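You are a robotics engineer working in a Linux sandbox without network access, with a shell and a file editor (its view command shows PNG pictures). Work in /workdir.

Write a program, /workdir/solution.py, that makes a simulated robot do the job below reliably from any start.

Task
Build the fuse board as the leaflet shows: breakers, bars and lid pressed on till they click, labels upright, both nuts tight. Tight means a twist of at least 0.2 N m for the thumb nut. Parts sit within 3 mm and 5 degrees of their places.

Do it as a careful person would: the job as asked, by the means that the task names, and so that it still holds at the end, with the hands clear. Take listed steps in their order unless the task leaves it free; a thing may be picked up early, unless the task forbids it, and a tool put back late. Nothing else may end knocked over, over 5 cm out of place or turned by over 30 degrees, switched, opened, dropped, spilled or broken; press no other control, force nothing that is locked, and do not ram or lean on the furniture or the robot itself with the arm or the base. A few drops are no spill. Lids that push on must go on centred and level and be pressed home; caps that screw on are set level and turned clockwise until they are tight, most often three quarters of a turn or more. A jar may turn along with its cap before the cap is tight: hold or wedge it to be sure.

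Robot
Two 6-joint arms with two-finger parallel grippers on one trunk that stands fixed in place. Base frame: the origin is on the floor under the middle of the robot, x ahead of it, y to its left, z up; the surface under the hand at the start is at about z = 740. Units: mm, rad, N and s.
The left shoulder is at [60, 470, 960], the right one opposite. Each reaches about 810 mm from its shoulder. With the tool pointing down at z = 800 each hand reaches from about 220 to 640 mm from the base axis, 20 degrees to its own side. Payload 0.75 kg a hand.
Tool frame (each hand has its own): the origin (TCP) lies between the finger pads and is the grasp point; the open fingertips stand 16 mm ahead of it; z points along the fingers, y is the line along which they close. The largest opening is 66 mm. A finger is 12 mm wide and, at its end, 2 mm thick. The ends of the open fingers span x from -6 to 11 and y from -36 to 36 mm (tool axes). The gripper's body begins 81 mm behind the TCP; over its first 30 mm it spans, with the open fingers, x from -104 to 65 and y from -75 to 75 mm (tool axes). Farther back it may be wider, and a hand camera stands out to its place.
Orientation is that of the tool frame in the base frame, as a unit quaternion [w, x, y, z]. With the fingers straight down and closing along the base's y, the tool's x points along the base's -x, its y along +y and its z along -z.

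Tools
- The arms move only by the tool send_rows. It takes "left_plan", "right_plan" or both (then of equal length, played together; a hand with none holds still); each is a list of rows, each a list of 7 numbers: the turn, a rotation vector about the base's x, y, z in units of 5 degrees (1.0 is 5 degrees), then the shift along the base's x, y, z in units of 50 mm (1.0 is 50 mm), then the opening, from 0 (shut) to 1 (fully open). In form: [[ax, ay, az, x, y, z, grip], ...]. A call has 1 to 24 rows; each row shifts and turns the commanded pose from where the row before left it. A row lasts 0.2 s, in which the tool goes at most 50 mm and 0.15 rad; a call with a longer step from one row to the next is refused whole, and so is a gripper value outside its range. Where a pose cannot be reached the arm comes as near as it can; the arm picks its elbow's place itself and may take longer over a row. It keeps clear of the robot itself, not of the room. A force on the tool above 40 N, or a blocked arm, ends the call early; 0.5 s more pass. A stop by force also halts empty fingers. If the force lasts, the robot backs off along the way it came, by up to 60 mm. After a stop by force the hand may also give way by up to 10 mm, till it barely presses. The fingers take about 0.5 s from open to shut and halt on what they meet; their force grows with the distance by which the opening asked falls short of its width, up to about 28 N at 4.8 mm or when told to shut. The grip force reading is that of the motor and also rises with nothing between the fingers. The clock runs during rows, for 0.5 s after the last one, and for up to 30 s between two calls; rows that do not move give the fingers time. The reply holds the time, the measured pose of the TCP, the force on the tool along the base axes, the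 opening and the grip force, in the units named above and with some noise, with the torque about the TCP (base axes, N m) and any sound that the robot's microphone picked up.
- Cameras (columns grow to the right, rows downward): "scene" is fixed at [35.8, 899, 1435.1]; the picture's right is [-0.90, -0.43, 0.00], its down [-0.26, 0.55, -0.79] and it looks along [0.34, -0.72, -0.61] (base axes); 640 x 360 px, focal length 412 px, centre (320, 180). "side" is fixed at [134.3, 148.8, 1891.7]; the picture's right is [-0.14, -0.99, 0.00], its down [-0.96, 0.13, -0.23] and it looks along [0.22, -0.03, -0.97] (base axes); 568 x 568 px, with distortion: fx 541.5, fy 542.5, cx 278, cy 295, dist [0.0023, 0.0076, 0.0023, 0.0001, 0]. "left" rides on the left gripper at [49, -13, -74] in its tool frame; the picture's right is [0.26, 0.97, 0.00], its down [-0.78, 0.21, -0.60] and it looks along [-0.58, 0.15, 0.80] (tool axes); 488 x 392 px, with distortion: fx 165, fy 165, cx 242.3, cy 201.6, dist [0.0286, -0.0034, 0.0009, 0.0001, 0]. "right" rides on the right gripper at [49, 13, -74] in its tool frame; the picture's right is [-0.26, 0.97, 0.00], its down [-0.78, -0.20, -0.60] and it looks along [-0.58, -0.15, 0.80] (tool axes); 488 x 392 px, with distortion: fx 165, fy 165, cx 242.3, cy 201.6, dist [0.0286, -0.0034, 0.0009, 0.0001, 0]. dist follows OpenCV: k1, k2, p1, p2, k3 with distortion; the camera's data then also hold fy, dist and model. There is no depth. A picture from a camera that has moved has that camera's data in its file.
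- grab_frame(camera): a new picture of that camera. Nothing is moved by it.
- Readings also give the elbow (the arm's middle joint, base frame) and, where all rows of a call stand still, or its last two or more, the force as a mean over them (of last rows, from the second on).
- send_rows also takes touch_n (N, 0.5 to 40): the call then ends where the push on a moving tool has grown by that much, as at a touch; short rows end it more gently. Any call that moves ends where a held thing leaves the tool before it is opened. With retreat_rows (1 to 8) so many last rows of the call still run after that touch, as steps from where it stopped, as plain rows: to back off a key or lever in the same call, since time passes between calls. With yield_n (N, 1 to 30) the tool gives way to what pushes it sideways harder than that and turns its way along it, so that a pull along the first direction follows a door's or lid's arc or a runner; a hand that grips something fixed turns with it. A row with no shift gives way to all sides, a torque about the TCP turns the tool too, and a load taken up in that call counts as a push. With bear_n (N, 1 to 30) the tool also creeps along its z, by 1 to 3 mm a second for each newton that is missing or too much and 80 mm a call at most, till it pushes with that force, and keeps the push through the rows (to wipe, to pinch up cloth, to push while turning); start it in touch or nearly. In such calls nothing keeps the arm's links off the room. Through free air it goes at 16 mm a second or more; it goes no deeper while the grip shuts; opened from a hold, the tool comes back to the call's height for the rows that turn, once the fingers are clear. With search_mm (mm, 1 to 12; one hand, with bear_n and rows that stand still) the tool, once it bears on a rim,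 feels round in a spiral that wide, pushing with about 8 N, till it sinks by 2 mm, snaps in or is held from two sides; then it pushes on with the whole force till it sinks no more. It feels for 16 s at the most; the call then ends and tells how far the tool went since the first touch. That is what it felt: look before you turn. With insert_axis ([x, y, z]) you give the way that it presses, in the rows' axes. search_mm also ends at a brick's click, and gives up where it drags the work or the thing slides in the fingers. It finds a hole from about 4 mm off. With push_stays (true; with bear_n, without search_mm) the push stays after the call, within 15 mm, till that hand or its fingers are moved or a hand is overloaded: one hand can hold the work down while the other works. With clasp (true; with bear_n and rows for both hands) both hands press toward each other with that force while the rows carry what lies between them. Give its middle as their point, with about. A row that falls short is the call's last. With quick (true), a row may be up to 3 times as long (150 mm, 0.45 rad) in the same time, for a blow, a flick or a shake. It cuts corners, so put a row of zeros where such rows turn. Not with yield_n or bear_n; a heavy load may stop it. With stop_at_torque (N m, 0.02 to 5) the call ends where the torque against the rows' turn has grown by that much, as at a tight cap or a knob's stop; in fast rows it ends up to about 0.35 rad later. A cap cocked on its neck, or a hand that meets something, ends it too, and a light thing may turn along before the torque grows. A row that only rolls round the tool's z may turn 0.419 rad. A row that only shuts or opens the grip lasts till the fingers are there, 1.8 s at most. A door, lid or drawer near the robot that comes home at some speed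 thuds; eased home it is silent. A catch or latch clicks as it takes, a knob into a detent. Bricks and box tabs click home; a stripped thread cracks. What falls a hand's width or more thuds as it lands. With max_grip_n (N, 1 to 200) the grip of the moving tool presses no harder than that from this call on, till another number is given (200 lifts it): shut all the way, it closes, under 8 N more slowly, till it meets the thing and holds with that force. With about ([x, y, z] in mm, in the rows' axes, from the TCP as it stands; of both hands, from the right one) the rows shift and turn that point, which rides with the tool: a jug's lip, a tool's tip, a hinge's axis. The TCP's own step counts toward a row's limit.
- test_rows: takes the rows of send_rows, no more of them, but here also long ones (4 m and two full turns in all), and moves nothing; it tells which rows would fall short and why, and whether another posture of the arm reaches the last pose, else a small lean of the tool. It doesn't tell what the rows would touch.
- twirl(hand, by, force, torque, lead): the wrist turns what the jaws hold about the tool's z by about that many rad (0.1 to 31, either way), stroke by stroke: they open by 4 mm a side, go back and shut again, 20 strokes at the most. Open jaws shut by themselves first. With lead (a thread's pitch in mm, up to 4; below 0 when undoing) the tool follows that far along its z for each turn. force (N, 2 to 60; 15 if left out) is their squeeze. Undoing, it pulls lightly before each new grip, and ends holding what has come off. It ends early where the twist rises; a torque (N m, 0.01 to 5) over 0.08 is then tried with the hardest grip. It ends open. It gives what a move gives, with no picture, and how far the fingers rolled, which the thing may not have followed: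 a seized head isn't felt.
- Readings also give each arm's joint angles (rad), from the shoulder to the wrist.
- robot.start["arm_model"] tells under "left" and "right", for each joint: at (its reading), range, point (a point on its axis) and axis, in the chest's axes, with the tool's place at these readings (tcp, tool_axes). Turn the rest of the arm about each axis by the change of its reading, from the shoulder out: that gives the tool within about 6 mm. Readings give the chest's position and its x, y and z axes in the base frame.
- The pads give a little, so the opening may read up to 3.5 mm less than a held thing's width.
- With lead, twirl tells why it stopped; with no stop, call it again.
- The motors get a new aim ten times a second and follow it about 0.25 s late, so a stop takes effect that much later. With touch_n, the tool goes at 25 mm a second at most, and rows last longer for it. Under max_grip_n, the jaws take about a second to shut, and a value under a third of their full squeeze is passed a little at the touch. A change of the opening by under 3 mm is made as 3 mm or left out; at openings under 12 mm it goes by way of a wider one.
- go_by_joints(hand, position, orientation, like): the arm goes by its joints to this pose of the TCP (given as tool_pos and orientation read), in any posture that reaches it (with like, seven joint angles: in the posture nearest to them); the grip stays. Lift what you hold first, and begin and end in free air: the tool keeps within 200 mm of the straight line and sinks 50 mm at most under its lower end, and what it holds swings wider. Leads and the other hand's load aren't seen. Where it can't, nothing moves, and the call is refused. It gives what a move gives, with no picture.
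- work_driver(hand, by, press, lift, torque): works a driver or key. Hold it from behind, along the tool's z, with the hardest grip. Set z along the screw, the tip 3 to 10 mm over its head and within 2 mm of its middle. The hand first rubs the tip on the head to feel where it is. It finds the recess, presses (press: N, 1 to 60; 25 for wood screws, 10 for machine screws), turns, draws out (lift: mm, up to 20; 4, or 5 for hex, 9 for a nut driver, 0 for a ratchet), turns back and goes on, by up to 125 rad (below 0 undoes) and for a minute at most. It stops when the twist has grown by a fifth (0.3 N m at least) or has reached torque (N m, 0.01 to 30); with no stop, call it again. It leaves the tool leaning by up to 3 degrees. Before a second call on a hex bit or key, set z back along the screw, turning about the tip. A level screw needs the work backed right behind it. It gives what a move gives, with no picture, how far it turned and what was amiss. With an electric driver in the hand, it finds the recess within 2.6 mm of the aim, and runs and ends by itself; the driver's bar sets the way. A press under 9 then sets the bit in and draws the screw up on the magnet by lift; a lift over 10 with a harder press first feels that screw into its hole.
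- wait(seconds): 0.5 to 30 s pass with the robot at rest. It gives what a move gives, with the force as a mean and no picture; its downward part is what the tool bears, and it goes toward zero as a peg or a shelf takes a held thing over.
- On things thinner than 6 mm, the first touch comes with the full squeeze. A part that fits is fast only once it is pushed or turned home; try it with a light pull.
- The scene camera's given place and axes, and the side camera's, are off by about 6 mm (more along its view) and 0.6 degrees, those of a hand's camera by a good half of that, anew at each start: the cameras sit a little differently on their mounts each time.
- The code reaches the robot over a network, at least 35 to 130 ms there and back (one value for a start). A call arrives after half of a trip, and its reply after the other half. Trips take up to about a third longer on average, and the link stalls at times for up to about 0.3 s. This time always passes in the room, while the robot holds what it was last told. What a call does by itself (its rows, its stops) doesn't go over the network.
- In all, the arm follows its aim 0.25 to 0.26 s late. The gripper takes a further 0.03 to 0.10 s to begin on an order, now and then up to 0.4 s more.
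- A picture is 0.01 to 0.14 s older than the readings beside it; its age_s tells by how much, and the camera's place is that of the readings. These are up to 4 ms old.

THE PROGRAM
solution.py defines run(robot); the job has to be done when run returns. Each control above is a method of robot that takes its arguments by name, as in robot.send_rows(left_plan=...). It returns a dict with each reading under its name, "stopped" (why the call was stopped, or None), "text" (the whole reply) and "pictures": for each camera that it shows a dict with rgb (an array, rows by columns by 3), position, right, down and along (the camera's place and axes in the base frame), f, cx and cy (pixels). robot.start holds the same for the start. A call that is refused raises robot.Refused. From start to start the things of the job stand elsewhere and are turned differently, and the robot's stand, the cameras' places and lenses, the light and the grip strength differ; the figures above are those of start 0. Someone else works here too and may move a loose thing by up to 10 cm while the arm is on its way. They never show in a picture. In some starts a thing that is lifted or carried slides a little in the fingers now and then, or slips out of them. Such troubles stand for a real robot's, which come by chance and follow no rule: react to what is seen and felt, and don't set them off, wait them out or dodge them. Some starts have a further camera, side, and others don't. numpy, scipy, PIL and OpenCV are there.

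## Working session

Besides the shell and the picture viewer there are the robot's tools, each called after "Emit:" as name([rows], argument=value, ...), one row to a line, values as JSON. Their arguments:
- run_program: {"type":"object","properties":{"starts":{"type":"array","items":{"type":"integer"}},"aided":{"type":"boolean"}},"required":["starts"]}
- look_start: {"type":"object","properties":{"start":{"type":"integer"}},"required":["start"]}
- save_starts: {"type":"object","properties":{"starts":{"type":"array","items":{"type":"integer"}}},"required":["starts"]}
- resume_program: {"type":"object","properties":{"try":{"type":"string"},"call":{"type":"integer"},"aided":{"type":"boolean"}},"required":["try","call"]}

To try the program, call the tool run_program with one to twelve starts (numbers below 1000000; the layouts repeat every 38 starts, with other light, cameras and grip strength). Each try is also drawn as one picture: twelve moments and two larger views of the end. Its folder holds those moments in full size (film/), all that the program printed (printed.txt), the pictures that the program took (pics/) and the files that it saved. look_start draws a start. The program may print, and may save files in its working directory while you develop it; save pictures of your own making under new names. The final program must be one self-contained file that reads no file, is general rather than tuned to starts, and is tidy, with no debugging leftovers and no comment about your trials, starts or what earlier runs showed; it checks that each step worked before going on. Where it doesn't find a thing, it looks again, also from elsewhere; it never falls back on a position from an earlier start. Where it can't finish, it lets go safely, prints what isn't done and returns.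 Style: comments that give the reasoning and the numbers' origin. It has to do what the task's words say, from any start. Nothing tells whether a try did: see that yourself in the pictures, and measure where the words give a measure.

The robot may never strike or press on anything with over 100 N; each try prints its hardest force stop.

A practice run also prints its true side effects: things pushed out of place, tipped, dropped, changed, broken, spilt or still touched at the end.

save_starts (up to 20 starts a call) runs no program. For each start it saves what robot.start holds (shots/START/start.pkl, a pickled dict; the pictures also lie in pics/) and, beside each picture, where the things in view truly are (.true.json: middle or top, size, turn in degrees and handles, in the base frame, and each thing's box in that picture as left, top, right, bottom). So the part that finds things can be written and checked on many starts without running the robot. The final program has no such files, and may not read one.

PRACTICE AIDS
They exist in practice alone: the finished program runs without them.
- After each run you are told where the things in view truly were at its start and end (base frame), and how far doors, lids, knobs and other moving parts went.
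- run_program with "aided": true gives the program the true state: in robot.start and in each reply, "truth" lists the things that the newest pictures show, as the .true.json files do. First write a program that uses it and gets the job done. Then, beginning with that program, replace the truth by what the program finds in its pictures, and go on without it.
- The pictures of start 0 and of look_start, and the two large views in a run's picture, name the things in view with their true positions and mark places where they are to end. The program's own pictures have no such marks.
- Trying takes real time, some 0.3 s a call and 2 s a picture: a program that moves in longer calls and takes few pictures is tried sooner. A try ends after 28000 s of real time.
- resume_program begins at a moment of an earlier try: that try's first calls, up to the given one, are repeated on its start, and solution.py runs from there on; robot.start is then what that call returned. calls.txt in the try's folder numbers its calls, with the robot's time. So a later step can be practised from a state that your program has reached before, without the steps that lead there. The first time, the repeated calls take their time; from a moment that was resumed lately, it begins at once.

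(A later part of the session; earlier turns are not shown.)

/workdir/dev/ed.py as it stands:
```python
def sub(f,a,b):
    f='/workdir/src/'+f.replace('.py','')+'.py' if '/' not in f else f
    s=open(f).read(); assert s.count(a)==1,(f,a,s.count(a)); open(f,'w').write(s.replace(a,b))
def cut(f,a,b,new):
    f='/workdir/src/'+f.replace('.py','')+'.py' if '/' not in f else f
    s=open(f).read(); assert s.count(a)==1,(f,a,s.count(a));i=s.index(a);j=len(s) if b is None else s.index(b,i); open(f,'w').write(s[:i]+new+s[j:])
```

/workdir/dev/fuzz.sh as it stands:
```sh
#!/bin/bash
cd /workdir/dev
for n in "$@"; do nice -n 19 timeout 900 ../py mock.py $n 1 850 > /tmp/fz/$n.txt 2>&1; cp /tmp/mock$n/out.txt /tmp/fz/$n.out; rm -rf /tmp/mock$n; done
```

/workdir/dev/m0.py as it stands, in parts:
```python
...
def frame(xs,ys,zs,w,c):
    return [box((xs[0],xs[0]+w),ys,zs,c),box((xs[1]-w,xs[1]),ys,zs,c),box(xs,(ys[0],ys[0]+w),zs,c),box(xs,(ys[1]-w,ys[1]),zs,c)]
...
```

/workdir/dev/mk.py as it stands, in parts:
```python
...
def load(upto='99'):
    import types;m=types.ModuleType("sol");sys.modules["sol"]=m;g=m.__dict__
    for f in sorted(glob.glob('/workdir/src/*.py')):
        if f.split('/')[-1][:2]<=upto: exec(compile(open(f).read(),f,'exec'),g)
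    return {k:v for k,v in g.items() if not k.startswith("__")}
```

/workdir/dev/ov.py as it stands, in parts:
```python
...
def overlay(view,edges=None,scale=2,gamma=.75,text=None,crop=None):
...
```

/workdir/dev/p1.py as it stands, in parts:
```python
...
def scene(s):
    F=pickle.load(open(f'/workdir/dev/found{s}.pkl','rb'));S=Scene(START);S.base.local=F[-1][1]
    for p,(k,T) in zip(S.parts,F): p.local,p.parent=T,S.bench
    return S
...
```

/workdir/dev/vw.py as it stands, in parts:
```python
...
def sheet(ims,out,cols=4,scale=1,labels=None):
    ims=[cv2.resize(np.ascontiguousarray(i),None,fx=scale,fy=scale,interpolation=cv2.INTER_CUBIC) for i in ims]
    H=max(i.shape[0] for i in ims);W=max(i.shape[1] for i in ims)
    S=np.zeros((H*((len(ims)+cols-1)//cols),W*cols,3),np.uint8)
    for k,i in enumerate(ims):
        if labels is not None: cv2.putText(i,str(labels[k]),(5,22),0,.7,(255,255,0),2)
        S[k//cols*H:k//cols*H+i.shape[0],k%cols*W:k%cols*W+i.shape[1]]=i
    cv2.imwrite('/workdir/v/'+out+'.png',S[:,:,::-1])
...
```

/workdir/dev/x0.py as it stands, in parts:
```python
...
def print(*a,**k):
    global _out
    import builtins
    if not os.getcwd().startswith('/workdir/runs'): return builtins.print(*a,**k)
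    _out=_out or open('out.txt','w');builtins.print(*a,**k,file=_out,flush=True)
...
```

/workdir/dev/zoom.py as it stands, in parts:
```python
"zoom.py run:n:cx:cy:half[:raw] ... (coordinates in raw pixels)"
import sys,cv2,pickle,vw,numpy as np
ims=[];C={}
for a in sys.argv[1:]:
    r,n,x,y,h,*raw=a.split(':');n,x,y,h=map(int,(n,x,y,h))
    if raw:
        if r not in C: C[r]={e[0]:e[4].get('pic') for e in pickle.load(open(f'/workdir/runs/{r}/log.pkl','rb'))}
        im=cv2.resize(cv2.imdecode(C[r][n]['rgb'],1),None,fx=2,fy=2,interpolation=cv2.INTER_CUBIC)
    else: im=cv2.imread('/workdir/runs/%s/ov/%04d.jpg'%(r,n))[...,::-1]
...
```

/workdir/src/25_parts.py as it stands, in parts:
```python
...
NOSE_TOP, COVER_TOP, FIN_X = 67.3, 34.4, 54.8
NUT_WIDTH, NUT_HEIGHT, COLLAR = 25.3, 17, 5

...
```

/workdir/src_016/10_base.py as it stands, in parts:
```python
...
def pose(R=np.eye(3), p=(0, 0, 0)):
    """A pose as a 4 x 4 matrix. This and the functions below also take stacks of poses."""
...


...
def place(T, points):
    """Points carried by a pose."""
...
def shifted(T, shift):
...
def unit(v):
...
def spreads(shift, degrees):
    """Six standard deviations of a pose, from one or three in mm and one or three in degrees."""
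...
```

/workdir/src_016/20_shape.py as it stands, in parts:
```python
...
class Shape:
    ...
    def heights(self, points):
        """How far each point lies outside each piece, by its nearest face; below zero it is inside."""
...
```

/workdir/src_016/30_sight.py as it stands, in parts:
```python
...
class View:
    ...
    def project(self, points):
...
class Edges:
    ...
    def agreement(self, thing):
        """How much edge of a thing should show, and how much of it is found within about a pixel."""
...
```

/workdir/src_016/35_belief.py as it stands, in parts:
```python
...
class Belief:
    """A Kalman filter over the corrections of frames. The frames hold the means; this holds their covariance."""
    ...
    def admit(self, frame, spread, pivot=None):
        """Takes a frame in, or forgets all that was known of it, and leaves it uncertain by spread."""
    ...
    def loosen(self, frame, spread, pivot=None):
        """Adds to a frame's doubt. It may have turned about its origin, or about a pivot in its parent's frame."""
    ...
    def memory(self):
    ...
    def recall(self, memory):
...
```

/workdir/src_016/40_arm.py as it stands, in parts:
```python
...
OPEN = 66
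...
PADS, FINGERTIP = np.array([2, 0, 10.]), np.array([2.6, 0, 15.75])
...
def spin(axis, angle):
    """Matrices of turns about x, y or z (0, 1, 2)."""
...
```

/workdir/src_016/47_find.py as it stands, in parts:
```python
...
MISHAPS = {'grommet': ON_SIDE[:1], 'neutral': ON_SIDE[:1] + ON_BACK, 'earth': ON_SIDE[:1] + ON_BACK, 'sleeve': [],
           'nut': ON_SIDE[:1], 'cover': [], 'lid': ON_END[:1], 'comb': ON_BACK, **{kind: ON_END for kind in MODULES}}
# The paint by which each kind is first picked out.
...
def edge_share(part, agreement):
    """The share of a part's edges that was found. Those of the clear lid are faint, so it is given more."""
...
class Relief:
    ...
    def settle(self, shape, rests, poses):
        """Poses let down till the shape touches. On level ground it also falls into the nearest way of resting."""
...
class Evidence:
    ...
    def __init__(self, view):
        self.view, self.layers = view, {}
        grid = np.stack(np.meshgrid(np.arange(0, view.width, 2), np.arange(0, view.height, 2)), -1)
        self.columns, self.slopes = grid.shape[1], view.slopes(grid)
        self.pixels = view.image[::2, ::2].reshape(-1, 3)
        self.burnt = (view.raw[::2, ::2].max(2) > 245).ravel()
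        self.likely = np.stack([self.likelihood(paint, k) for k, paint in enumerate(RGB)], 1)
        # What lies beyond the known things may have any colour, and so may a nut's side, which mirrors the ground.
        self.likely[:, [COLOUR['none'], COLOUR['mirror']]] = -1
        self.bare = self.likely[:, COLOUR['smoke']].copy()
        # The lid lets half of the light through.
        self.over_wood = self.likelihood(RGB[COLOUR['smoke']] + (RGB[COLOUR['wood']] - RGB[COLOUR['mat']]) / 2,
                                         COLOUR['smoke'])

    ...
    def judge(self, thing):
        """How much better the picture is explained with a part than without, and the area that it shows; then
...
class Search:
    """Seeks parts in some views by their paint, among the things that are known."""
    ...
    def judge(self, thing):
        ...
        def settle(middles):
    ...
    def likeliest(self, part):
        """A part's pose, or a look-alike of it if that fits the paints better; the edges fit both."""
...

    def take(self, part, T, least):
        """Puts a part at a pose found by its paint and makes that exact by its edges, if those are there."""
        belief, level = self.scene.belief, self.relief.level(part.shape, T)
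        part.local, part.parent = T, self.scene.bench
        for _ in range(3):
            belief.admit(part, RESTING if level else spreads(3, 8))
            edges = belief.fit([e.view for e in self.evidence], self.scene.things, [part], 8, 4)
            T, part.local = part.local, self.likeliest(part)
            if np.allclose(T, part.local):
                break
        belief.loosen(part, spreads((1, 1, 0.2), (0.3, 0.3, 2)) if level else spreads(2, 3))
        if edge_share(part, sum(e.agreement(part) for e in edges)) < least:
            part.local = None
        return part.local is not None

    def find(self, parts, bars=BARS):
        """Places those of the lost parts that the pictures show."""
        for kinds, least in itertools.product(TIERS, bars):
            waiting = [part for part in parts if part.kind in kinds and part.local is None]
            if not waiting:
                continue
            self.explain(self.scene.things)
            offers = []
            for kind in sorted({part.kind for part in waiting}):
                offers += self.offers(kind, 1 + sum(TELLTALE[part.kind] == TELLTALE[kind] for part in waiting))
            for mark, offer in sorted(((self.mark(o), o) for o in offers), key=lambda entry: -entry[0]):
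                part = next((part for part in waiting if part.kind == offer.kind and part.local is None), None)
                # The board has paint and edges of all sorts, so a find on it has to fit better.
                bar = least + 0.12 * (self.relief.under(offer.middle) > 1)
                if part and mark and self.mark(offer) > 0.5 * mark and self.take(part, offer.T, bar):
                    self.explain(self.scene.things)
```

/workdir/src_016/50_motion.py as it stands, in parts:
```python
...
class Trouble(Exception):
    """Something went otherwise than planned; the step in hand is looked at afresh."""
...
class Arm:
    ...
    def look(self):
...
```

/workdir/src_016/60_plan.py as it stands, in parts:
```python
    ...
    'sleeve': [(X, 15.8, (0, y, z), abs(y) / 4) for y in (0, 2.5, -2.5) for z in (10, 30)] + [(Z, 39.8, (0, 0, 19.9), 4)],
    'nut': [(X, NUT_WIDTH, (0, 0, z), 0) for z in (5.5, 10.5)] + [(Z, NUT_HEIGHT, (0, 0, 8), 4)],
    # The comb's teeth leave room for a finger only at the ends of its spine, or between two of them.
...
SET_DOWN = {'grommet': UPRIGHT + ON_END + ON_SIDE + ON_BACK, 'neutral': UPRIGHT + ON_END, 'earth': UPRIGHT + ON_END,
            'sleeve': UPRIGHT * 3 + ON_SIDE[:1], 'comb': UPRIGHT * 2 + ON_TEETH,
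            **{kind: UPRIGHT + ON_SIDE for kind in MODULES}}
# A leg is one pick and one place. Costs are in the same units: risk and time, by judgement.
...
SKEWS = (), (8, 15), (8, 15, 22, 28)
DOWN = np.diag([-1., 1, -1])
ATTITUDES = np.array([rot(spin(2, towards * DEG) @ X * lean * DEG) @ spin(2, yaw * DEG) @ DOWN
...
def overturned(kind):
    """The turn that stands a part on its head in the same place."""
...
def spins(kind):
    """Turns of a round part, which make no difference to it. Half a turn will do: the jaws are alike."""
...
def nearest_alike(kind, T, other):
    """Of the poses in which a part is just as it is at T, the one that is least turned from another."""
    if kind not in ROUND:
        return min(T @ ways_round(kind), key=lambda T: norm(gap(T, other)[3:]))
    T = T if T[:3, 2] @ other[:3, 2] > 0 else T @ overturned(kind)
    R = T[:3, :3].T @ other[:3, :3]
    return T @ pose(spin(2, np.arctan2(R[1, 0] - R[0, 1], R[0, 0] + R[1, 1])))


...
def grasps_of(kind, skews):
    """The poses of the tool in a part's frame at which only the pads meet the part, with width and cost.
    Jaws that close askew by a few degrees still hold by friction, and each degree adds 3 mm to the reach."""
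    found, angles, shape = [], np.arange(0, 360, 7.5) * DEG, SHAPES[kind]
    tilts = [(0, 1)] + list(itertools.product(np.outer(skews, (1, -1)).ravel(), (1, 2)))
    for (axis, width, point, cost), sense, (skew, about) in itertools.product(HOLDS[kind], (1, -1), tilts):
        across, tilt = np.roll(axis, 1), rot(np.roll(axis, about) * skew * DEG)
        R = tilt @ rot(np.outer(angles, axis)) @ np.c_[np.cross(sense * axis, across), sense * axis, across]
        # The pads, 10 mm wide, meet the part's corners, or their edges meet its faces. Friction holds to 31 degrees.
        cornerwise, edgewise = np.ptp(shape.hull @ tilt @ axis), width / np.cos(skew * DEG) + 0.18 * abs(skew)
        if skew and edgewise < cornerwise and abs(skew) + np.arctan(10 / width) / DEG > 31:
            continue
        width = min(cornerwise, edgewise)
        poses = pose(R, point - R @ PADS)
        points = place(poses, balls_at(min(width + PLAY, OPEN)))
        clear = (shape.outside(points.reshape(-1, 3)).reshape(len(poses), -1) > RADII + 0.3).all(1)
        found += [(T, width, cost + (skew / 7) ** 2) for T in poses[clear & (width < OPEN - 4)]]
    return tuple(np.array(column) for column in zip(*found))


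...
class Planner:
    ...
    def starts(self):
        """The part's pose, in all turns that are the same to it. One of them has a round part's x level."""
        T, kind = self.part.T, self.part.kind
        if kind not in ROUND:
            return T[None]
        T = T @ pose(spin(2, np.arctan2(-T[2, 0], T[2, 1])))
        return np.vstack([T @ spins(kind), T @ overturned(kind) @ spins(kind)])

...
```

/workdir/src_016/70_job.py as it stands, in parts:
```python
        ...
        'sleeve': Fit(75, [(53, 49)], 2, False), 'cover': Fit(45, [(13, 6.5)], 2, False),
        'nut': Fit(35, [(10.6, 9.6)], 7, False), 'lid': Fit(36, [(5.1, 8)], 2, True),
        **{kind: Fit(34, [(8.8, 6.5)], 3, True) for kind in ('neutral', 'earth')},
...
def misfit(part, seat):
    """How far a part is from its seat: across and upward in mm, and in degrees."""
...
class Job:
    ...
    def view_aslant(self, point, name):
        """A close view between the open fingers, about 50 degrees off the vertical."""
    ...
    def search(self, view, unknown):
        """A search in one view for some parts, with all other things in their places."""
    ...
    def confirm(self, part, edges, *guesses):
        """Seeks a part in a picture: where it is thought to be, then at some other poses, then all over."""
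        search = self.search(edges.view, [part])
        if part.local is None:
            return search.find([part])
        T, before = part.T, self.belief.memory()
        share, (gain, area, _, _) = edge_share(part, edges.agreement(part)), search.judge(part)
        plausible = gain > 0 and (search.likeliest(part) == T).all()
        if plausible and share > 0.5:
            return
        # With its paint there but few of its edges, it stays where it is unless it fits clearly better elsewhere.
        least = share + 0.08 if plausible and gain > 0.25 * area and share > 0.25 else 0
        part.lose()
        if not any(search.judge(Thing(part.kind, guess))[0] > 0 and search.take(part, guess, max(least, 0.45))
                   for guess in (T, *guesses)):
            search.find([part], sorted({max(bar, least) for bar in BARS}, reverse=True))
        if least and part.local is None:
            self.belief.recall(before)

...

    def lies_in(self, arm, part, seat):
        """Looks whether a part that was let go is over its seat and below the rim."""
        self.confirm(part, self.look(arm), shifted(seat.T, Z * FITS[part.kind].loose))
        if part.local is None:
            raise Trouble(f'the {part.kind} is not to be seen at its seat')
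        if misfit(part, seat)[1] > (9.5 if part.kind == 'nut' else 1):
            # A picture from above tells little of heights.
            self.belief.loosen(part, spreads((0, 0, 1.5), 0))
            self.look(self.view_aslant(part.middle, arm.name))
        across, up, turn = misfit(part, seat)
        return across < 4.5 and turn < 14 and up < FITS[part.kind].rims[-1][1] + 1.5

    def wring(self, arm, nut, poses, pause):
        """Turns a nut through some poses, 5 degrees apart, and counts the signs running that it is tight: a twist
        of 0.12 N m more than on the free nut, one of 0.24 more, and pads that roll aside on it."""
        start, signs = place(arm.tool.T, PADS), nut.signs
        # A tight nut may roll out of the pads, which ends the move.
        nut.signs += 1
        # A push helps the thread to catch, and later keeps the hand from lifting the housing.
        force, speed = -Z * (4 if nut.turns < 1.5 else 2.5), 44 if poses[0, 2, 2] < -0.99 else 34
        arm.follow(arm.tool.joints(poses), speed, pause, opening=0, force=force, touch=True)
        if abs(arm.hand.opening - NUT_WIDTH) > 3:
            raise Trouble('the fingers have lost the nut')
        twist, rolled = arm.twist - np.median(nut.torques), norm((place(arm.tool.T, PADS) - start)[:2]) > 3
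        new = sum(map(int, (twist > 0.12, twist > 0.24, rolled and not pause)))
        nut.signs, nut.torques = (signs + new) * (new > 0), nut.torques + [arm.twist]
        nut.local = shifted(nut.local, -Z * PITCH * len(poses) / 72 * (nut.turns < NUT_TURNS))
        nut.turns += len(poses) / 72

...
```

View /workdir/v/a.png

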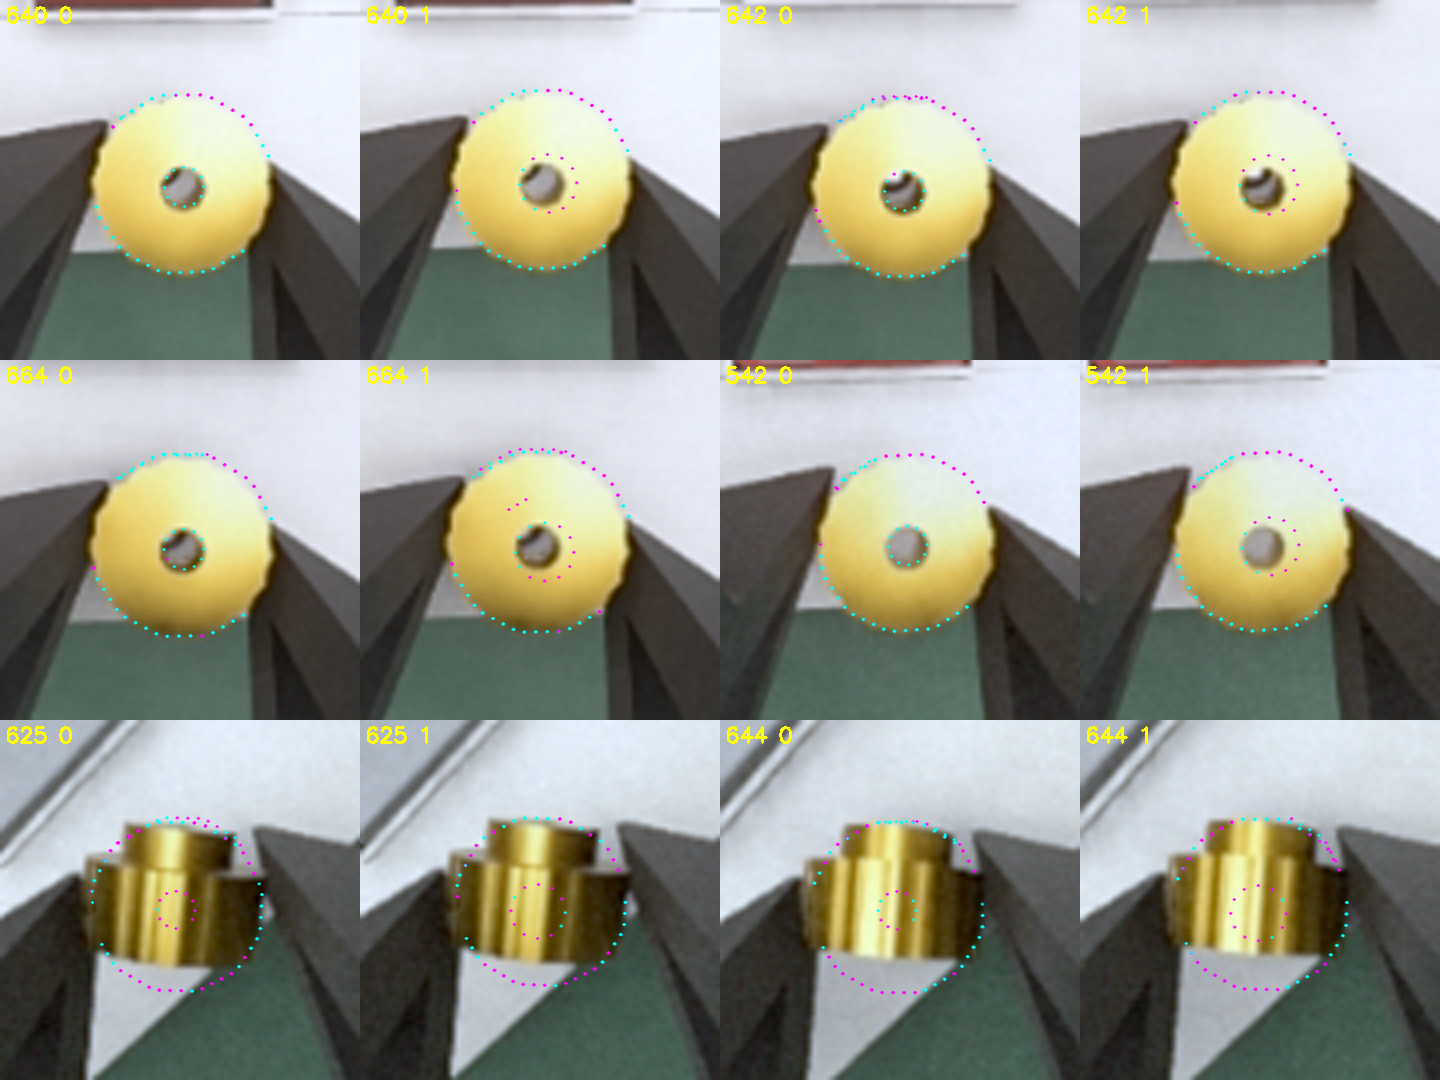

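```bash
cd /workdir; grep -n "PADS\b.*=" src/40_arm.py | head -3; cat > /tmp/e2.py <<'E'
import sys;sys.path[:0]=['/workdir/dev']
from ed import *
sub('47_find',"'nut': ON_SIDE[:1], 'cover': [], 'lid': ON_END[:1], 'comb': ON_BACK, **{kind: ON_END for kind in MODULES}}",
"'nut': ON_SIDE[:1] + ON_BACK, 'cover': [], 'lid': ON_END[:1], 'comb': ON_BACK,\n           **{kind: ON_END for kind in MODULES}}")
sub('47_find',"""        # What lies beyond the known things may have any colour, and so may a nut's side, which mirrors the ground.
        self.likely[:, [COLOUR['none'], COLOUR['mirror']]] = -1
""","""        # What lies beyond the known things may have any colour. So may a nut's side, where it mirrors the ground.
        self.likely[:, COLOUR['none']] = -1
        self.likely[:, COLOUR['mirror']] = np.maximum(self.likely[:, COLOUR['brass']], [[-2], [-1]])
""")
sub('60_plan',"""    'nut': [(X, NUT_WIDTH, (0, 0, z), 0) for z in (5.5, 10.5)] + [(Z, NUT_HEIGHT, (0, 0, 8), 4)],""",
"""    'nut': [(X, NUT_WIDTH, (0, 0, 11), 0), (Z, NUT_HEIGHT, (0, 0, NUT_HEIGHT / 2), 4)],""")
sub('60_plan',"""            'sleeve': UPRIGHT * 3 + ON_SIDE[:1], 'comb': UPRIGHT * 2 + ON_TEETH,
            **{kind: UPRIGHT + ON_SIDE for kind in MODULES}}""","""            'comb': UPRIGHT * 2 + ON_TEETH, **{kind: UPRIGHT * 3 + ON_SIDE[:1] for kind in ROUND},
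            **{kind: UPRIGHT + ON_SIDE for kind in MODULES}}""")
sub('60_plan',"    T = T if T[:3, 2] @ other[:3, 2] > 0 else T @ overturned(kind)\n","    if kind == 'sleeve' and T[:3, 2] @ other[:3, 2] < 0:\n        T = T @ overturned(kind)\n")
sub('60_plan',"        return np.vstack([T @ spins(kind), T @ overturned(kind) @ spins(kind)])","        return np.vstack([T @ spins(kind)] + [T @ overturned(kind) @ spins(kind)] * (kind == 'sleeve'))")
sub('60_plan',"""        found += [(T, width, cost + (skew / 7) ** 2) for T in poses[clear & (width < OPEN - 4)]]""",
"""        # Seen along its axis, a nut glares in the lamp and shows little of how far off it is.
        glare = 4 * (kind == 'nut') * (np.abs(R[:, 2] @ SIGHT) > 0.95)
        found += itertools.compress(zip(poses, itertools.repeat(width), cost + (skew / 7) ** 2 + glare),
                                    clear & (width < OPEN - 4))""")
sub('60_plan',"DOWN = np.diag([-1., 1, -1])","# A hand camera's line of sight to the pads, in the tool's frame.\nSIGHT = unit(PADS - (49, 0, -74))\nDOWN = np.diag([-1., 1, -1])")
sub('70_job',"'nut': Fit(35, [(10.6, 9.6)], 7, False)","'nut': Fit(35, [(10.6, 9.6)], 8, False)")
sub('70_job',"""        if plausible and share > 0.5:
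            return
""","""        # A nut's round outline fits half of its edges whichever way up it is.
        if plausible and share > (0.68 if part.kind == 'nut' else 0.5):
            return
""")
E
./py /tmp/e2.py; cat > /tmp/nutc.py <<'E'
import sys,pickle,os,glob,time;sys.path[:0]=['/workdir/dev','/workdir']
import mk,ov,vw;globals().update(mk.load())
np.set_printoptions(precision=1,suppress=True,linewidth=220)
ims=[];lab=[]
old=Search.take
def take(s,part,T,least):
    f=Belief.fit;keep=[]
    def fit(b,*a,**k): keep.append(f(b,*a,**k));return keep[-1]
    Belief.fit=fit
    try: r=old(s,part,T,least)
    finally: Belief.fit=f
    L,part.local=part.local,part.local if r else T;a=sum(e.agreement(part) for e in keep[-1]);j=s.judge(part)
    print('      take',r,part.middle,part.T[:3,2],'%d/%d'%(a[1],a[0]),'gain %d/%d'%(j[0],j[1]),'least %.2f'%least);part.local=L
    return r
Search.take=take
for arg in sys.argv[1:]:
    r,n=arg.split(':');n=int(n);run=glob.glob('/workdir/runs/016_start'+r)[0]
    L={e[0]:e for e in pickle.load(open(run+'/log.pkl','rb'))}
    st=max(k for k in (int(f.split('/')[-1][:-4]) for f in glob.glob(run+'/st/*.pkl')) if k<n)
    J=pickle.load(open(f'{run}/st/{st}.pkl','rb'));s=J.scene
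    for p in s.parts: p.shape=SHAPES[p.kind]
    name=L[n][2]['camera'];h=s.hands[name];k=n
    while L[k][4].get('arm')!=name: k-=1
    h.tool.q=L[k][4]['q'];h.opening=L[k][3][name+'_opening']
    p=dict(L[n][4]['pic']);p['rgb']=cv2.imdecode(p['rgb'],1)
    nut=min((q for q in s.loose if q.kind=='nut'),key=lambda q:norm(q.middle-h.tool.T[:3,3]))
    s.belief.loosen(nut,spreads((2,2,0),(0,0,3)))
    e=s.see(h,p);print(arg,nut.middle,nut.T[:3,2],e.agreement(nut));t=time.time()
    J.confirm(nut,e);print('   ->',nut.local is not None and (nut.middle,nut.T[:3,2]),'%.1f s'%(time.time()-t))
    v=e.view
    if nut.local is not None:
        e=s.belief.fit([v],s.things,[nut])[0];px=v.project(nut.middle);ims.append(ov.overlay(v,e,4,crop=np.r_[px-45,px+45].round()));lab.append(arg)
vw.sheet(ims,'a',4,1,lab)
E
grep -A1 "pick nut" runs/016_start1*/out.txt | grep -v "^--" | cut -c1-150; ./py /tmp/nutc.py 116:818 133:619 116:735 101:634
```

```text
11:PADS, FINGERTIP = np.array([2, 0, 10.]), np.array([2.6, 0, 15.75])
runs/016_start100/out.txt: 497  pick nut left cost 9 at [-218.5 -169.7    8.9] tilt 1 w 25 pad [ 0.   0.  10.5] lean 15 > 15 to [ -1.3 122.6  69.3] Tr
runs/016_start100/out.txt- 499    look l fixed 0.72 hand [ 0.5  0.5 -1.1] nut 86/96 moved [0.2 0.4 0. ][0.1 0.  0.3] 
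runs/016_start100/out.txt: 559  pick nut right cost 9 at [ -60.  -418.5    0.6] tilt 1 w 25 pad [ 0.   0.  10.5] lean 23 > 23 to [  -1.5 -121.2   69.1
runs/016_start100/out.txt- 562    look r fixed 0.58 hand [ 0.1 -0.5  0.3] nut 92/98 moved [-0.5  0.5  0.1][ 0.1 -0.2  1.1] 
runs/016_start100/out.txt: 579  pick nut right cost 11 at [  -0.9 -121.1   80.1] tilt 19 w 25 pad [0.  0.  5.5] lean 26 > 45 to [  -1.2 -121.6   69.2]
runs/016_start100/out.txt- 581    look r fixed 0.83 hand [0.8 1.  0.6] nut 23/89 moved [ 1.  -0.5 -0.1][ 0.3  0.2 -2.9] 
runs/016_start100/out.txt: 585  pick nut right cost 10 at [  -0.8 -120.9   77.3] tilt 3 w 25 pad [ 0.   0.  10.5] lean 26 > 23 to [  -1.  -121.5   69.
runs/016_start100/out.txt- 587    look r fixed 0.74 hand [-0.5 -0.5 -1.2] nut 47/105 moved [1.9 1.2 7.9][ 1.   0.1 -0.8] 
runs/016_start100/out.txt: 599  pick nut left cost 10 at [  -0.9 -120.9   77.7] tilt 2 w 25 pad [ 0.   0.  10.5] lean 28 > 30 to [  -0.9 -121.5   69.2
runs/016_start100/out.txt- 602    look l fixed 0.79 hand [-0.6  0.8  0.2] nut 63/114 moved [0.8 1.4 7.2][ 1.2  0.3 -0.5] 
runs/016_start100/out.txt: 606  pick nut right cost 11 at [  -1.  -121.2   78.2] tilt 3 w 25 pad [ 0.   0.  10.5] lean 21 > 23 to [  -0.8 -121.6   69.
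runs/016_start100/out.txt- 609    look r fixed 0.81 hand [-0.5  0.1  0.4] nut 73/90 moved [ 0.8  0.3 -1.2][ 3.2 -0.7  2.4] 
runs/016_start101/out.txt: 632  pick nut left cost 9 at [-123.6 -168.5    8.9] tilt 1 w 25 pad [ 0.   0.  10.5] lean 23 > 23 to [ -1.4 123.5  69. ] Tr
runs/016_start101/out.txt- 634    look l fixed 0.72 hand [-0.  -0.2  0.2] nut 72/78 moved [-0.1 -0.2  0. ][ 0.   0.  -0.1] 
runs/016_start101/out.txt: 696  pick nut left cost 9 at [-204.7   55.5    8.2] tilt 0 w 25 pad [ 0.   0.  10.5] lean 8 > 7 to [ -2.1 123.6  69. ] True
runs/016_start101/out.txt- 698    look l fixed 0.65 hand [ 2.5 -0.1  0.4] nut 75/83 moved [ 2.8 -2.   0.1][-0.2  0.2 -1.1] 
runs/016_start101/out.txt: 765  pick nut right cost 9 at [ -60.1 -415.5    2.4] tilt 4 w 25 pad [ 0.   0.  10.5] lean 25 > 22 to [  -1.3 -119.6   69. 
runs/016_start101/out.txt- 768    look r fixed 0.64 hand [-2.4  0.9 -0.9] nut 96/100 moved [ 1.6 -1.3 -0. ][-0.3  0.1 -0.5] 
runs/016_start101/out.txt: 837  pick nut right cost 9 at [-138.6 -324.6    8.2] tilt 0 w 25 pad [ 0.   0.  10.5] lean 22 > 22 to [  -1.7 -122.8   69. 
runs/016_start101/out.txt- 839    look r fixed 0.69 hand [-0.1 -0.2  0.3] nut 85/93 moved [-1.6  3.   0.3][-0.1 -0.1  1.3] 
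runs/016_start116/out.txt: 732  pick nut right cost 17 at [-106.  -457.2    0.4] tilt 1 w 25 pad [ 0.   0.  10.5] lean 9 > 8 to [-211.7  -66.2    0. ]
runs/016_start116/out.txt- 735    look r fixed 0.65 hand [-0.9 -0.7  0.7] nut 74/90 moved [ 2.2 -2.1  0. ][-0.  -0.4  0.3] 
runs/016_start116/out.txt: 745  pick nut left cost 9 at [-206.4  -66.5    8.2] tilt 0 w 25 pad [ 0.   0.  10.5] lean 7 > 7 to [ -2.6 122.2  70.4] True
runs/016_start116/out.txt- 748    look l fixed 0.64 hand [-0.4 -0.1 -0.2] nut 75/86 moved [1.2 2.3 0.2][ 0.3 -0.1 -1.2] 
runs/016_start116/out.txt: 815  pick nut right cost 13 at [-184.  -443.8    3.9] tilt 89 w 25 pad [ 0.   0.  10.5] lean 37 > 53 to [  -2.3 -121.5   70
runs/016_start116/out.txt- 818    look r fixed 0.53 hand [0.5 0.1 0.3] nut 44/84 moved [-0.2 -0.3  0. ][ 0.1 -0.   0.3] 
runs/016_start133/out.txt: 534  pick nut left cost 9 at [-146.7 -186.1    8.9] tilt 1 w 25 pad [ 0.   0.  10.5] lean 23 > 23 to [ -1.3 123.8  69.3] Tr
runs/016_start133/out.txt- 536    look l fixed 0.64 hand [1.7 0.2 0.2] nut 87/98 moved [-0.1  0.2  0. ][-0.   0.  -0.6] 
runs/016_start133/out.txt: 554  pick nut left cost 9 at [ -1.  123.6  81.6] tilt 14 w 25 pad [ 0.   0.  10.5] lean 1 > 15 to [ -1.3 123.8  69.3] True
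runs/016_start133/out.txt- 556    look l fixed 0.73 hand [-0.3 -1.2 -0.1] nut 75/95 moved [ 0.1  0.7 -2.7][-1.7  1.5  2.3] 
runs/016_start133/out.txt: 616  pick nut right cost 9 at [ -29.6 -437.1   -0.1] tilt 1 w 25 pad [ 0.   0.  10.5] lean 22 > 22 to [  -1.5 -120.4   69.4
runs/016_start133/out.txt- 619    look r fixed 0.65 hand [-2.5  0.6  0.5] nut 51/92 moved [1.5 0.7 0. ][0. 0. 2.] 
runs/016_start133/out.txt: 682  pick nut right cost 11 at [-202.9 -235.2    8.2] tilt 0 w 25 pad [ 0.   0.  10.5] lean 38 > 37 to [  -1.8 -121.    69.
runs/016_start133/out.txt- 684    look r fixed 0.66 hand [ 0.9 -0.4 -0.6] nut 27/90 moved [ 1.1 -2.  -0. ][-0.  -0.1  3.3] 
runs/016_start133/out.txt: 684  pick nut right cost 14 at [-204.3 -240.3   12.9] tilt 90 w 25 pad [ 0.   0.  10.5] lean 30 > 60 to [  -1.8 -120.9   69
runs/016_start133/out.txt- 686    look r fixed 0.59 hand [-0.8  0.8  0.8] nut 73/92 moved [0.7 0.1 0. ][-0.1  0.   1.7] 
116:818 [-184.3 -444.4    3.9] [0.1 1.  0. ] [83.  31.2]
      take False [-184.3 -444.4    3.9] [0.1 1.  0. ] 32/84 gain 272/402 least 0.45
      take False [-178.3 -439.5    4.4] [ 1.  -0.3 -0. ] 2/35 gain 414/296 least 0.60
      take False [-179.9 -444.4    0.1] [-0. -0.  1.] 4/75 gain 371/392 least 0.60
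      take False [-179.7 -446.1    0.6] [-0.  0. -1.] 8/92 gain 363/389 least 0.60
      take False [-179.6 -443.5    0.6] [-0.  0. -1.] 6/87 gain 358/395 least 0.60
      take False [-178.4 -445.2    0.1] [-0. -0.  1.] 8/73 gain 355/391 least 0.60
      take False [-178.4 -440.5    4.4] [ 0.9 -0.4 -0. ] 2/37 gain 394/313 least 0.52
      take False [-179.9 -446.2    0.6] [-0. -0. -1.] 4/90 gain 366/387 least 0.52
      take False [-179.2 -446.     0.6] [-0.  0. -1.] 9/87 gain 365/388 least 0.52
      take False [-183.3 -449.6    4.9] [-1.   0.3  0. ] 5/38 gain 272/245 least 0.52
      take False [-176.4 -445.3    0.1] [-0.  0.  1.] 4/78 gain 324/390 least 0.52
      take False [-177.5 -439.5    4.4] [ 0.9 -0.4  0. ] 1/37 gain 407/314 least 0.42
      take False [-177.9 -440.1    4.4] [ 0.9 -0.4  0. ] 2/38 gain 405/319 least 0.42
      take True [-182.6 -447.     0.2] [0. 0. 1.] 38/77 gain 393/383 least 0.42
   -> (array([-182.6, -447. ,    0.2]), array([0., 0., 1.])) 1.3 s
133:619 [ -28.1 -436.2    0.4] [-0.  0.  1.] [91.  50.3]
      take False [ -28.1 -436.2    0.4] [-0.  0.  1.] 46/91 gain 365/307 least 0.58
      take True [ -28.5 -433.3    4.1] [ 0. -1.  0.] 38/42 gain 505/236 least 0.60
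   -> (array([ -28.5, -433.3,    4.1]), array([ 0., -1.,  0.])) 1.5 s
116:735 [-104.1 -459.     0.9] [0. 0. 1.] [88.2 74.5]
   -> (array([-104.1, -459. ,    0.9]), array([0., 0., 1.])) 0.1 s
101:634 [-123.6 -168.8    9.4] [0. 0. 1.] [70.  65.8]
   -> (array([-123.6, -168.8,    9.4]), array([0., 0., 1.])) 0.1 s
```

```bash
cd /workdir; awk '$1>=565 && $1<=612' runs/016_start100/out.txt | cut -c1-170 | grep -v "take .* False" | head -60; ls runs/016_start100/ov | tr '\n' ' ' | grep -o "05[6-9].*0623" | head -1;  awk '$1>=546 && $1<=557' runs/016_start133/out.txt | cut -c1-170 | grep -v "take .* False"
```

```text
 565     holds 24.8 32.8
 567    look r fixed 0.75 hand [ 0.1  1.1 -0.1] nut 47/83 moved [-0.1  0.9  0.3][ 0.1  0.2 -0.1]  part [-1.5  1.8 33.7][ 0.2  0.2 -0.2]
 567     hold [-0.1 -0.  -0.4][ 0.1 -0.1  0.3] refused [ 2.2  0.6 -3.5][1.3 4.2 2.6] 
 568     line err [-0.2 -0.8 -1.3]  part [-0.2 -0.8 19.3][ 0.4  0.3 -0.2]
 569    look r fixed 0.72 hand [-0.4 -0.3  0. ] nut 41/80 moved [-0.3 -0.5  0.3][-0.2  0.4 -0. ]  part [-0.7 -1.2 19.6][ 0.2  0.7 -0.3]
 569     hold [ 0.   0.2 -0.3][ 0.2 -0.3  0.2] refused [ 1.3  0.6 -2. ][0.9 0.8 1.9] 
 570     line err [-0.4 -1.1 -0.4]  part [-0.3 -1.2 15.2][ 0.2  0.8 -0.3]
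 571     line err [ 0.2 -0.1  0.4]  part [ 0.3 -0.2 14. ][ 0.2  0.8 -0.4]
 572     line err [0.3 0.7 7. ]  part [0.5 0.7 7.7][ 0.3  0.5 -0.4]
 573     press 5 F [14.4, 11.6, 10.6] z 88.9  part [0.6 0.8 7.5][ 0.5  0.3 -0.1]
 576     line err [-0.9 -1.6 -4.6] 
 576   inserted False
 577    look r fixed 0.79 hand [ 0.1  0.  -0.2] nut 55/103 moved [ 1.  -0.4  5.3][1.1 2.1 0.8] 
 577     take nut True [   1.1 -120.7   87.4] 61/103 gain -58/326 [0.8 0.5 4.4][0.8 0.8 2.4]
 579    look r fixed 0.79 hand [-0.7 -0.6 -0. ] nut 39/60 moved [-2.  -0.5 -7.4][-10.3  13.7   1. ] 
 579   lies_in False [0.3 0.5 9.9][-7.5 17.3  3.6]
 579  pick nut right cost 11 at [  -0.9 -121.1   80.1] tilt 19 w 25 pad [0.  0.  5.5] lean 26 > 45 to [  -1.2 -121.6   69.2] True
 581    look r fixed 0.83 hand [0.8 1.  0.6] nut 23/89 moved [ 1.  -0.5 -0.1][ 0.3  0.2 -2.9] 
 581 !! nut: the nut is not where it was
 581   recover
 581   seek
 583    look r fixed 0.83 hand [-0.7 -0.5 -0.5]  
 585    look r fixed 0.80 hand [ 0.2 -0.5  0.5]  
 585     take nut True [  -0.8 -120.9   77.3] 117/141 gain 897/660 [-0.1 -0.7 -3.9][ 10.9 -20.4 -11. ]
 585   seek
 585  pick nut right cost 10 at [  -0.8 -120.9   77.3] tilt 3 w 25 pad [ 0.   0.  10.5] lean 26 > 23 to [  -1.  -121.5   69.2] True
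 587    look r fixed 0.74 hand [-0.5 -0.5 -1.2] nut 47/105 moved [1.9 1.2 7.9][ 1.   0.1 -0.8] 
 587 !! nut: the nut is not where it was
 587   recover
 587   seek
 589    look r fixed 0.83 hand [-0.3  0.5  0.3]  
 591    look r fixed 0.81 hand [ 0.7 -0.6  0.6]  
 591   seek
 593    look r fixed 0.75 hand [-0.4  0.7 -0.3]  
 595    look r fixed 0.81 hand [ 0.8 -0.9  0.4]  
 597    look r fixed 0.80 hand [-0.3  1.1  0. ]  
 599    look r fixed 0.71 hand [-0.3 -0.4 -0.4]  
 599     take nut True [  -0.9 -120.9   77.7] 239/324 gain 1958/1488 [ 0.3  0.7 -3.4][ 21.3 -20.7  -6.8]
 599  pick nut left cost 10 at [  -0.9 -120.9   77.7] tilt 2 w 25 pad [ 0.   0.  10.5] lean 28 > 30 to [  -0.9 -121.5   69.2] True
 602    look l fixed 0.79 hand [-0.6  0.8  0.2] nut 63/114 moved [0.8 1.4 7.2][ 1.2  0.3 -0.5] 
 602 !! nut: the nut is not where it was
 602   recover
 602   seek
 604    look l fixed 0.80 hand [ 0.  -0.1 -0.3]  
 606    look l fixed 0.80 hand [ 0.1 -0.  -0. ]  
 606     take nut True [  -1.  -121.2   78.2] 149/166 gain 1500/750 [-0.9  0.3 -3.1][-18.2 -16.6   1.4]
 606   seek
 606  pick nut right cost 11 at [  -1.  -121.2   78.2] tilt 3 w 25 pad [ 0.   0.  10.5] lean 21 > 23 to [  -0.8 -121.6   69.2] True
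 609    look r fixed 0.81 hand [-0.5  0.1  0.4] nut 73/90 moved [ 0.8  0.3 -1.2][ 3.2 -0.7  2.4] 
 610     line err [-0.8 -1.2 -3.4] 
 611     line err [ 0.4  0.1 -0.2] 
 612     holds 24.8 32.9
 546     line err [ 1.5 -1.   1.3]  part [ 1.6 -1.  14.9][-0.1  0.9 -0.1]
 547     line err [ 0.3 -0.5  7.1]  part [ 0.5 -0.6  7.7][-0.7  0.3 -0.4]
 548     press 5 F [5.5, -1.3, 13.0] z 88.1  part [ 0.6 -0.6  7.7][-0.8  0.2 -0.4]
 551     line err [1.4 0.7 1.4] 
 551   inserted False
 552    look l fixed 0.77 hand [-0.5  0.1 -0.5] nut 62/103 moved [ 1.  -1.3  4.9][-0.1  1.  -0.1] 
 552     take nut True [  0.  121.9  85.3] 65/97 gain -60/307 [ 1.5 -1.9  7.9][0.3 1.  0.2]
 554    look l fixed 0.75 hand [0.1 1.4 0.4] nut 25/62 moved [-1.   1.7 -3.6][12.7 -5.5  0.1] 
 554   lies_in False [ 0.3 -0.2 11.3][13.  -4.6  0.4]
 554  pick nut left cost 9 at [ -1.  123.6  81.6] tilt 14 w 25 pad [ 0.   0.  10.5] lean 1 > 15 to [ -1.3 123.8  69.3] True
 556    look l fixed 0.73 hand [-0.3 -1.2 -0.1] nut 75/95 moved [ 0.1  0.7 -2.7][-1.7  1.5  2.3] 
 557     line err [ 0.8  0.2 -1.5] 
```

```bash
cd /workdir; ./py dev/zoom.py 016_start100:577:243:195:45 016_start100:577:243:195:45:r 016_start100:587:243:185:45 016_start100:602:243:185:45 016_start133:552:243:195:45 016_start133:552:243:195:45:r
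```

```text
(no output)
```

View /workdir/v/a.png

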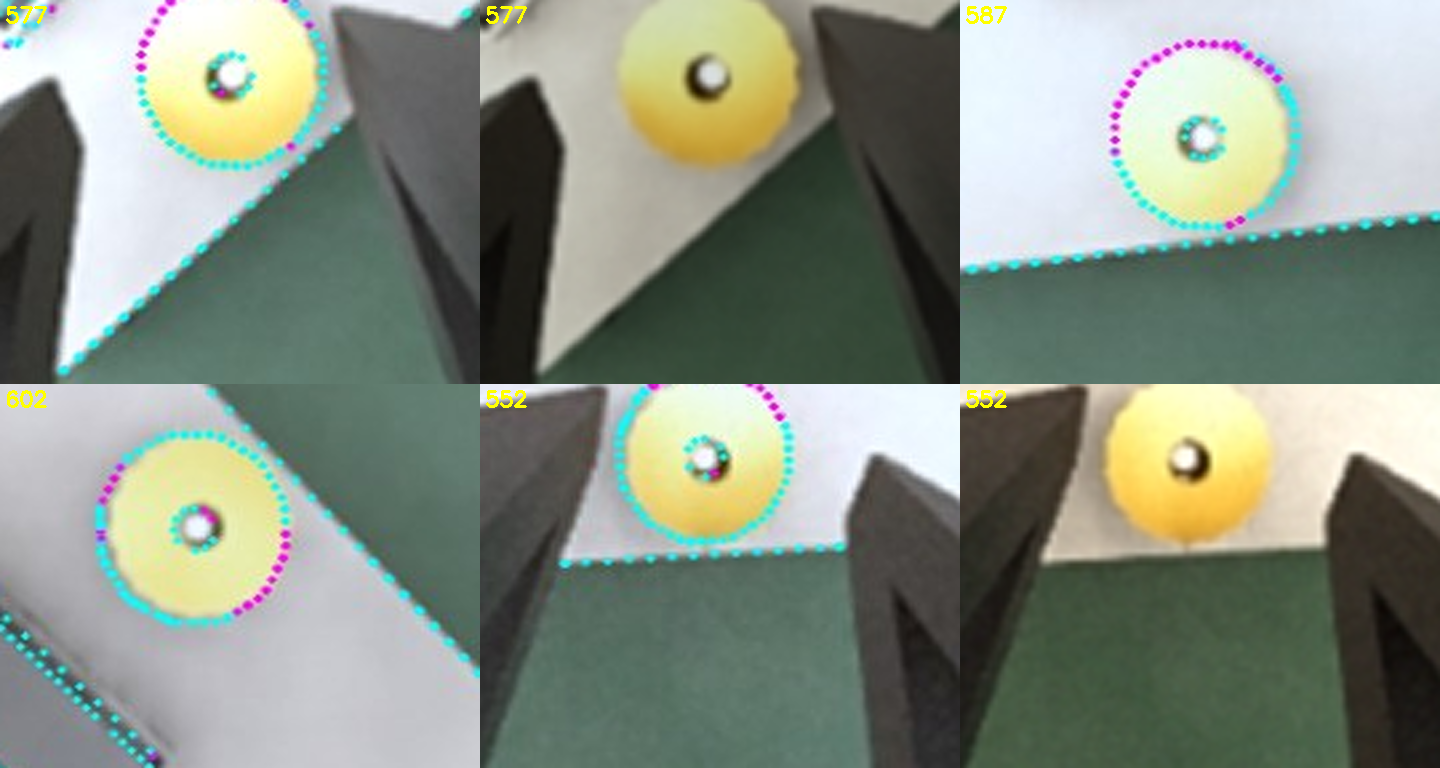

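```bash
cd /workdir; cat > /tmp/e3.py <<'E'
import sys;sys.path[:0]=['/workdir/dev']
from ed import *
sub('25_parts',"NUT_WIDTH, NUT_HEIGHT, COLLAR = 25.3, 17, 5","NUT_WIDTH, NUT_HEIGHT, COLLAR, WHEEL = 25.3, 17, 5, np.array([0, 0, 11])")
sub('60_plan',"[(X, NUT_WIDTH, (0, 0, 11), 0), ","[(X, NUT_WIDTH, WHEEL, 0), ")
cut('47_find','    def take(self, part, T, least):','    def find(self','''    def fit(self, part, T):
        """Puts a part at a rough pose and makes that exact by its edges. Returns the share of them that is there."""
        belief, level = self.scene.belief, self.relief.level(part.shape, T)
        part.local, part.parent = T, self.scene.bench
        for _ in range(3):
            belief.admit(part, RESTING if level else spreads(3, 8))
            edges = belief.fit([e.view for e in self.evidence], self.scene.things, [part], 8, 4)
            T, part.local = part.local, self.likeliest(part)
            if np.allclose(T, part.local):
                break
        belief.loosen(part, spreads((1, 1, 0.2), (0.3, 0.3, 2)) if level else spreads(2, 3))
        return edge_share(part, sum(e.agreement(part) for e in edges))

    def take(self, part, poses, least):
        """Puts a part at the one of some rough poses that fits best, if well enough. Tells whether it did."""
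        belief, found = self.scene.belief, []
        before = belief.memory()
        for T in poses:
            belief.recall(before)
            found.append((self.fit(part, T), belief.memory()))
        share, after = max(found, key=lambda entry: entry[0])
        belief.recall(after if share >= least else before)
        if share < least:
            part.local = None
        return share >= least

    def tumbled(self, nut):
        """All the ways in which a nut may rest where it is."""
        R = np.vstack([UPRIGHT, ON_BACK, spin(2, np.arange(0, 360, 20) * DEG) @ ON_SIDE[0]])
        return self.relief.settle(nut.shape, self.rests['nut'], pose(R, place(nut.T, WHEEL) - R @ WHEEL))

''')
sub('47_find',"self.take(part, offer.T, bar)","self.take(part, [offer.T], bar)")
sub('70_job',"""        # A nut's round outline fits half of its edges whichever way up it is.
        if plausible and share > (0.68 if part.kind == 'nut' else 0.5):
            return
""","""        # A nut's paint tells little of how it lies, and its round outline fits half of its edges any way up.
        if part.kind == 'nut' and share < 0.75 and gain > -CLEAR_GAIN:
            if search.take(part, [T, *guesses, *search.tumbled(part)], 0.55):
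                return
            self.belief.recall(before)
        if plausible and share > 0.5:
            return
""")
sub('70_job',"search.take(part, guess, max(least, 0.45))","search.take(part, [guess], max(least, 0.45))")
cut('70_job','    def lies_in(self','    def wring(','''    def lies_in(self, arm, part, seat):
        """Looks whether a part that was let go is over its seat and below the rim."""
        fit, nut = FITS[part.kind], part.kind == 'nut'
        guesses = [shifted(seat.T, Z * fit.loose)] + [seat.T @ overturned('nut')] * nut
        self.confirm(part, self.look(self.view_aslant(part.middle, arm.name) if nut else arm), *guesses)
        if part.local is None:
            raise Trouble(f'the {part.kind} is not to be seen at its seat')
        if nut and misfit(part, seat)[1] < 1.5:
            # Only on its head does a nut slide all the way down the stud.
            part.local = guesses[1]
        elif not nut and misfit(part, seat)[1] > 1:
            # A picture from above tells little of heights.
            self.belief.loosen(part, spreads((0, 0, 1.5), 0))
            self.look(self.view_aslant(part.middle, arm.name))
        across, up, turn = misfit(part, seat)
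        return across < 4.5 and turn < 14 and up < fit.rims[-1][1] + 1.5

''')
E
./py /tmp/e3.py; grep -n "memory\|def mean\|mean = \|mean.setter" src/*.py | head -30; sed -n 1,60p src/30_sight.py
```

```text
src/30_sight.py:16:    def mean(self):
src/30_sight.py:20:    @mean.setter
src/30_sight.py:21:    def mean(self, value):
src/35_belief.py:32:    def memory(self):
src/35_belief.py:35:    def recall(self, memory):
src/35_belief.py:36:        self.P, self.moved[:] = memory[0].copy(), 0
src/35_belief.py:37:        for frame, mean in memory[1].items():
src/35_belief.py:38:            frame.mean = mean
src/40_arm.py:75:    def mean(self):
src/40_arm.py:78:    @mean.setter
src/40_arm.py:79:    def mean(self, value):
src/45_scene.py:120:        before = belief.memory()
src/45_scene.py:128:            found.append((self.share(belief.fit([view], self.things, self.built, 4)[0]), belief.memory()))
src/45_scene.py:151:        before, places = belief.memory(), (self.base.T, self.housing.T)
src/45_scene.py:156:            readings = [(self.merit(edges, places), belief.memory(), edges)]
src/45_scene.py:161:                    readings.append((self.merit(edges, places), belief.memory(), edges))
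src/47_find.py:284:        before = belief.memory()
src/47_find.py:287:            found.append((self.fit(part, T), belief.memory()))
src/70_job.py:172:        T, before = part.T, self.belief.memory()
src/70_job.py:205:        (shown, matched), before = edges.agreement(part), belief.memory()


# ---------------------------------------------------------------- pictures

class Frame:
    """A pose that is fixed to a parent's, or to the housing's if it has none."""

    def __init__(self, local=None, parent=None):
        self.local, self.parent = local, parent

    @property
    def T(self):
        return self.local if self.parent is None else self.parent.T @ self.local

    @property
    def mean(self):
        """All that a correction changes."""
        return self.local

    @mean.setter
    def mean(self, value):
        self.local = value

    def correct(self, step):
        self.local = nudged(self.local, step)

    def fix_to(self, parent):
        self.local, self.parent = inv(parent.T) @ self.T, parent

    def twists(self):
        """How each number of a correction moves this frame: the shift at the origin and the turn, by columns."""
        axes = np.eye(3) if self.parent is None else self.parent.T[:3, :3]
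        return np.block([[axes, np.cross(self.T[:3, 3], axes.T).T], [np.zeros((3, 3)), axes]])


class Thing(Frame):
    """A frame with a shape. It is plain if that shape is exact, so that edges which pass behind it are of use."""

    def __init__(self, kind, local=None, parent=None, plain=True):
        super().__init__(local, parent)
        self.kind, self.shape, self.plain = kind, SHAPES[kind], plain

    @property
    def middle(self):
        return place(self.T, self.shape.middle)


def camera_pose(picture):
    """Where a picture's camera is said to be in the base frame, with x to the right, y down and z along."""
    axes = np.array([picture['right'], picture['down'], picture['along']], float).T
    return pose(Rotation.from_matrix(axes).as_matrix(), picture['position'])


class View:
    """One picture, with the frame of its camera and the things that only this picture shows: the fingers."""

    def __init__(self, picture, camera, gain, riders=()):
        self.raw = np.asarray(picture['rgb'], np.uint8)
        self.height, self.width = self.raw.shape[:2]
        self.camera, self.riders = camera, list(riders)
```

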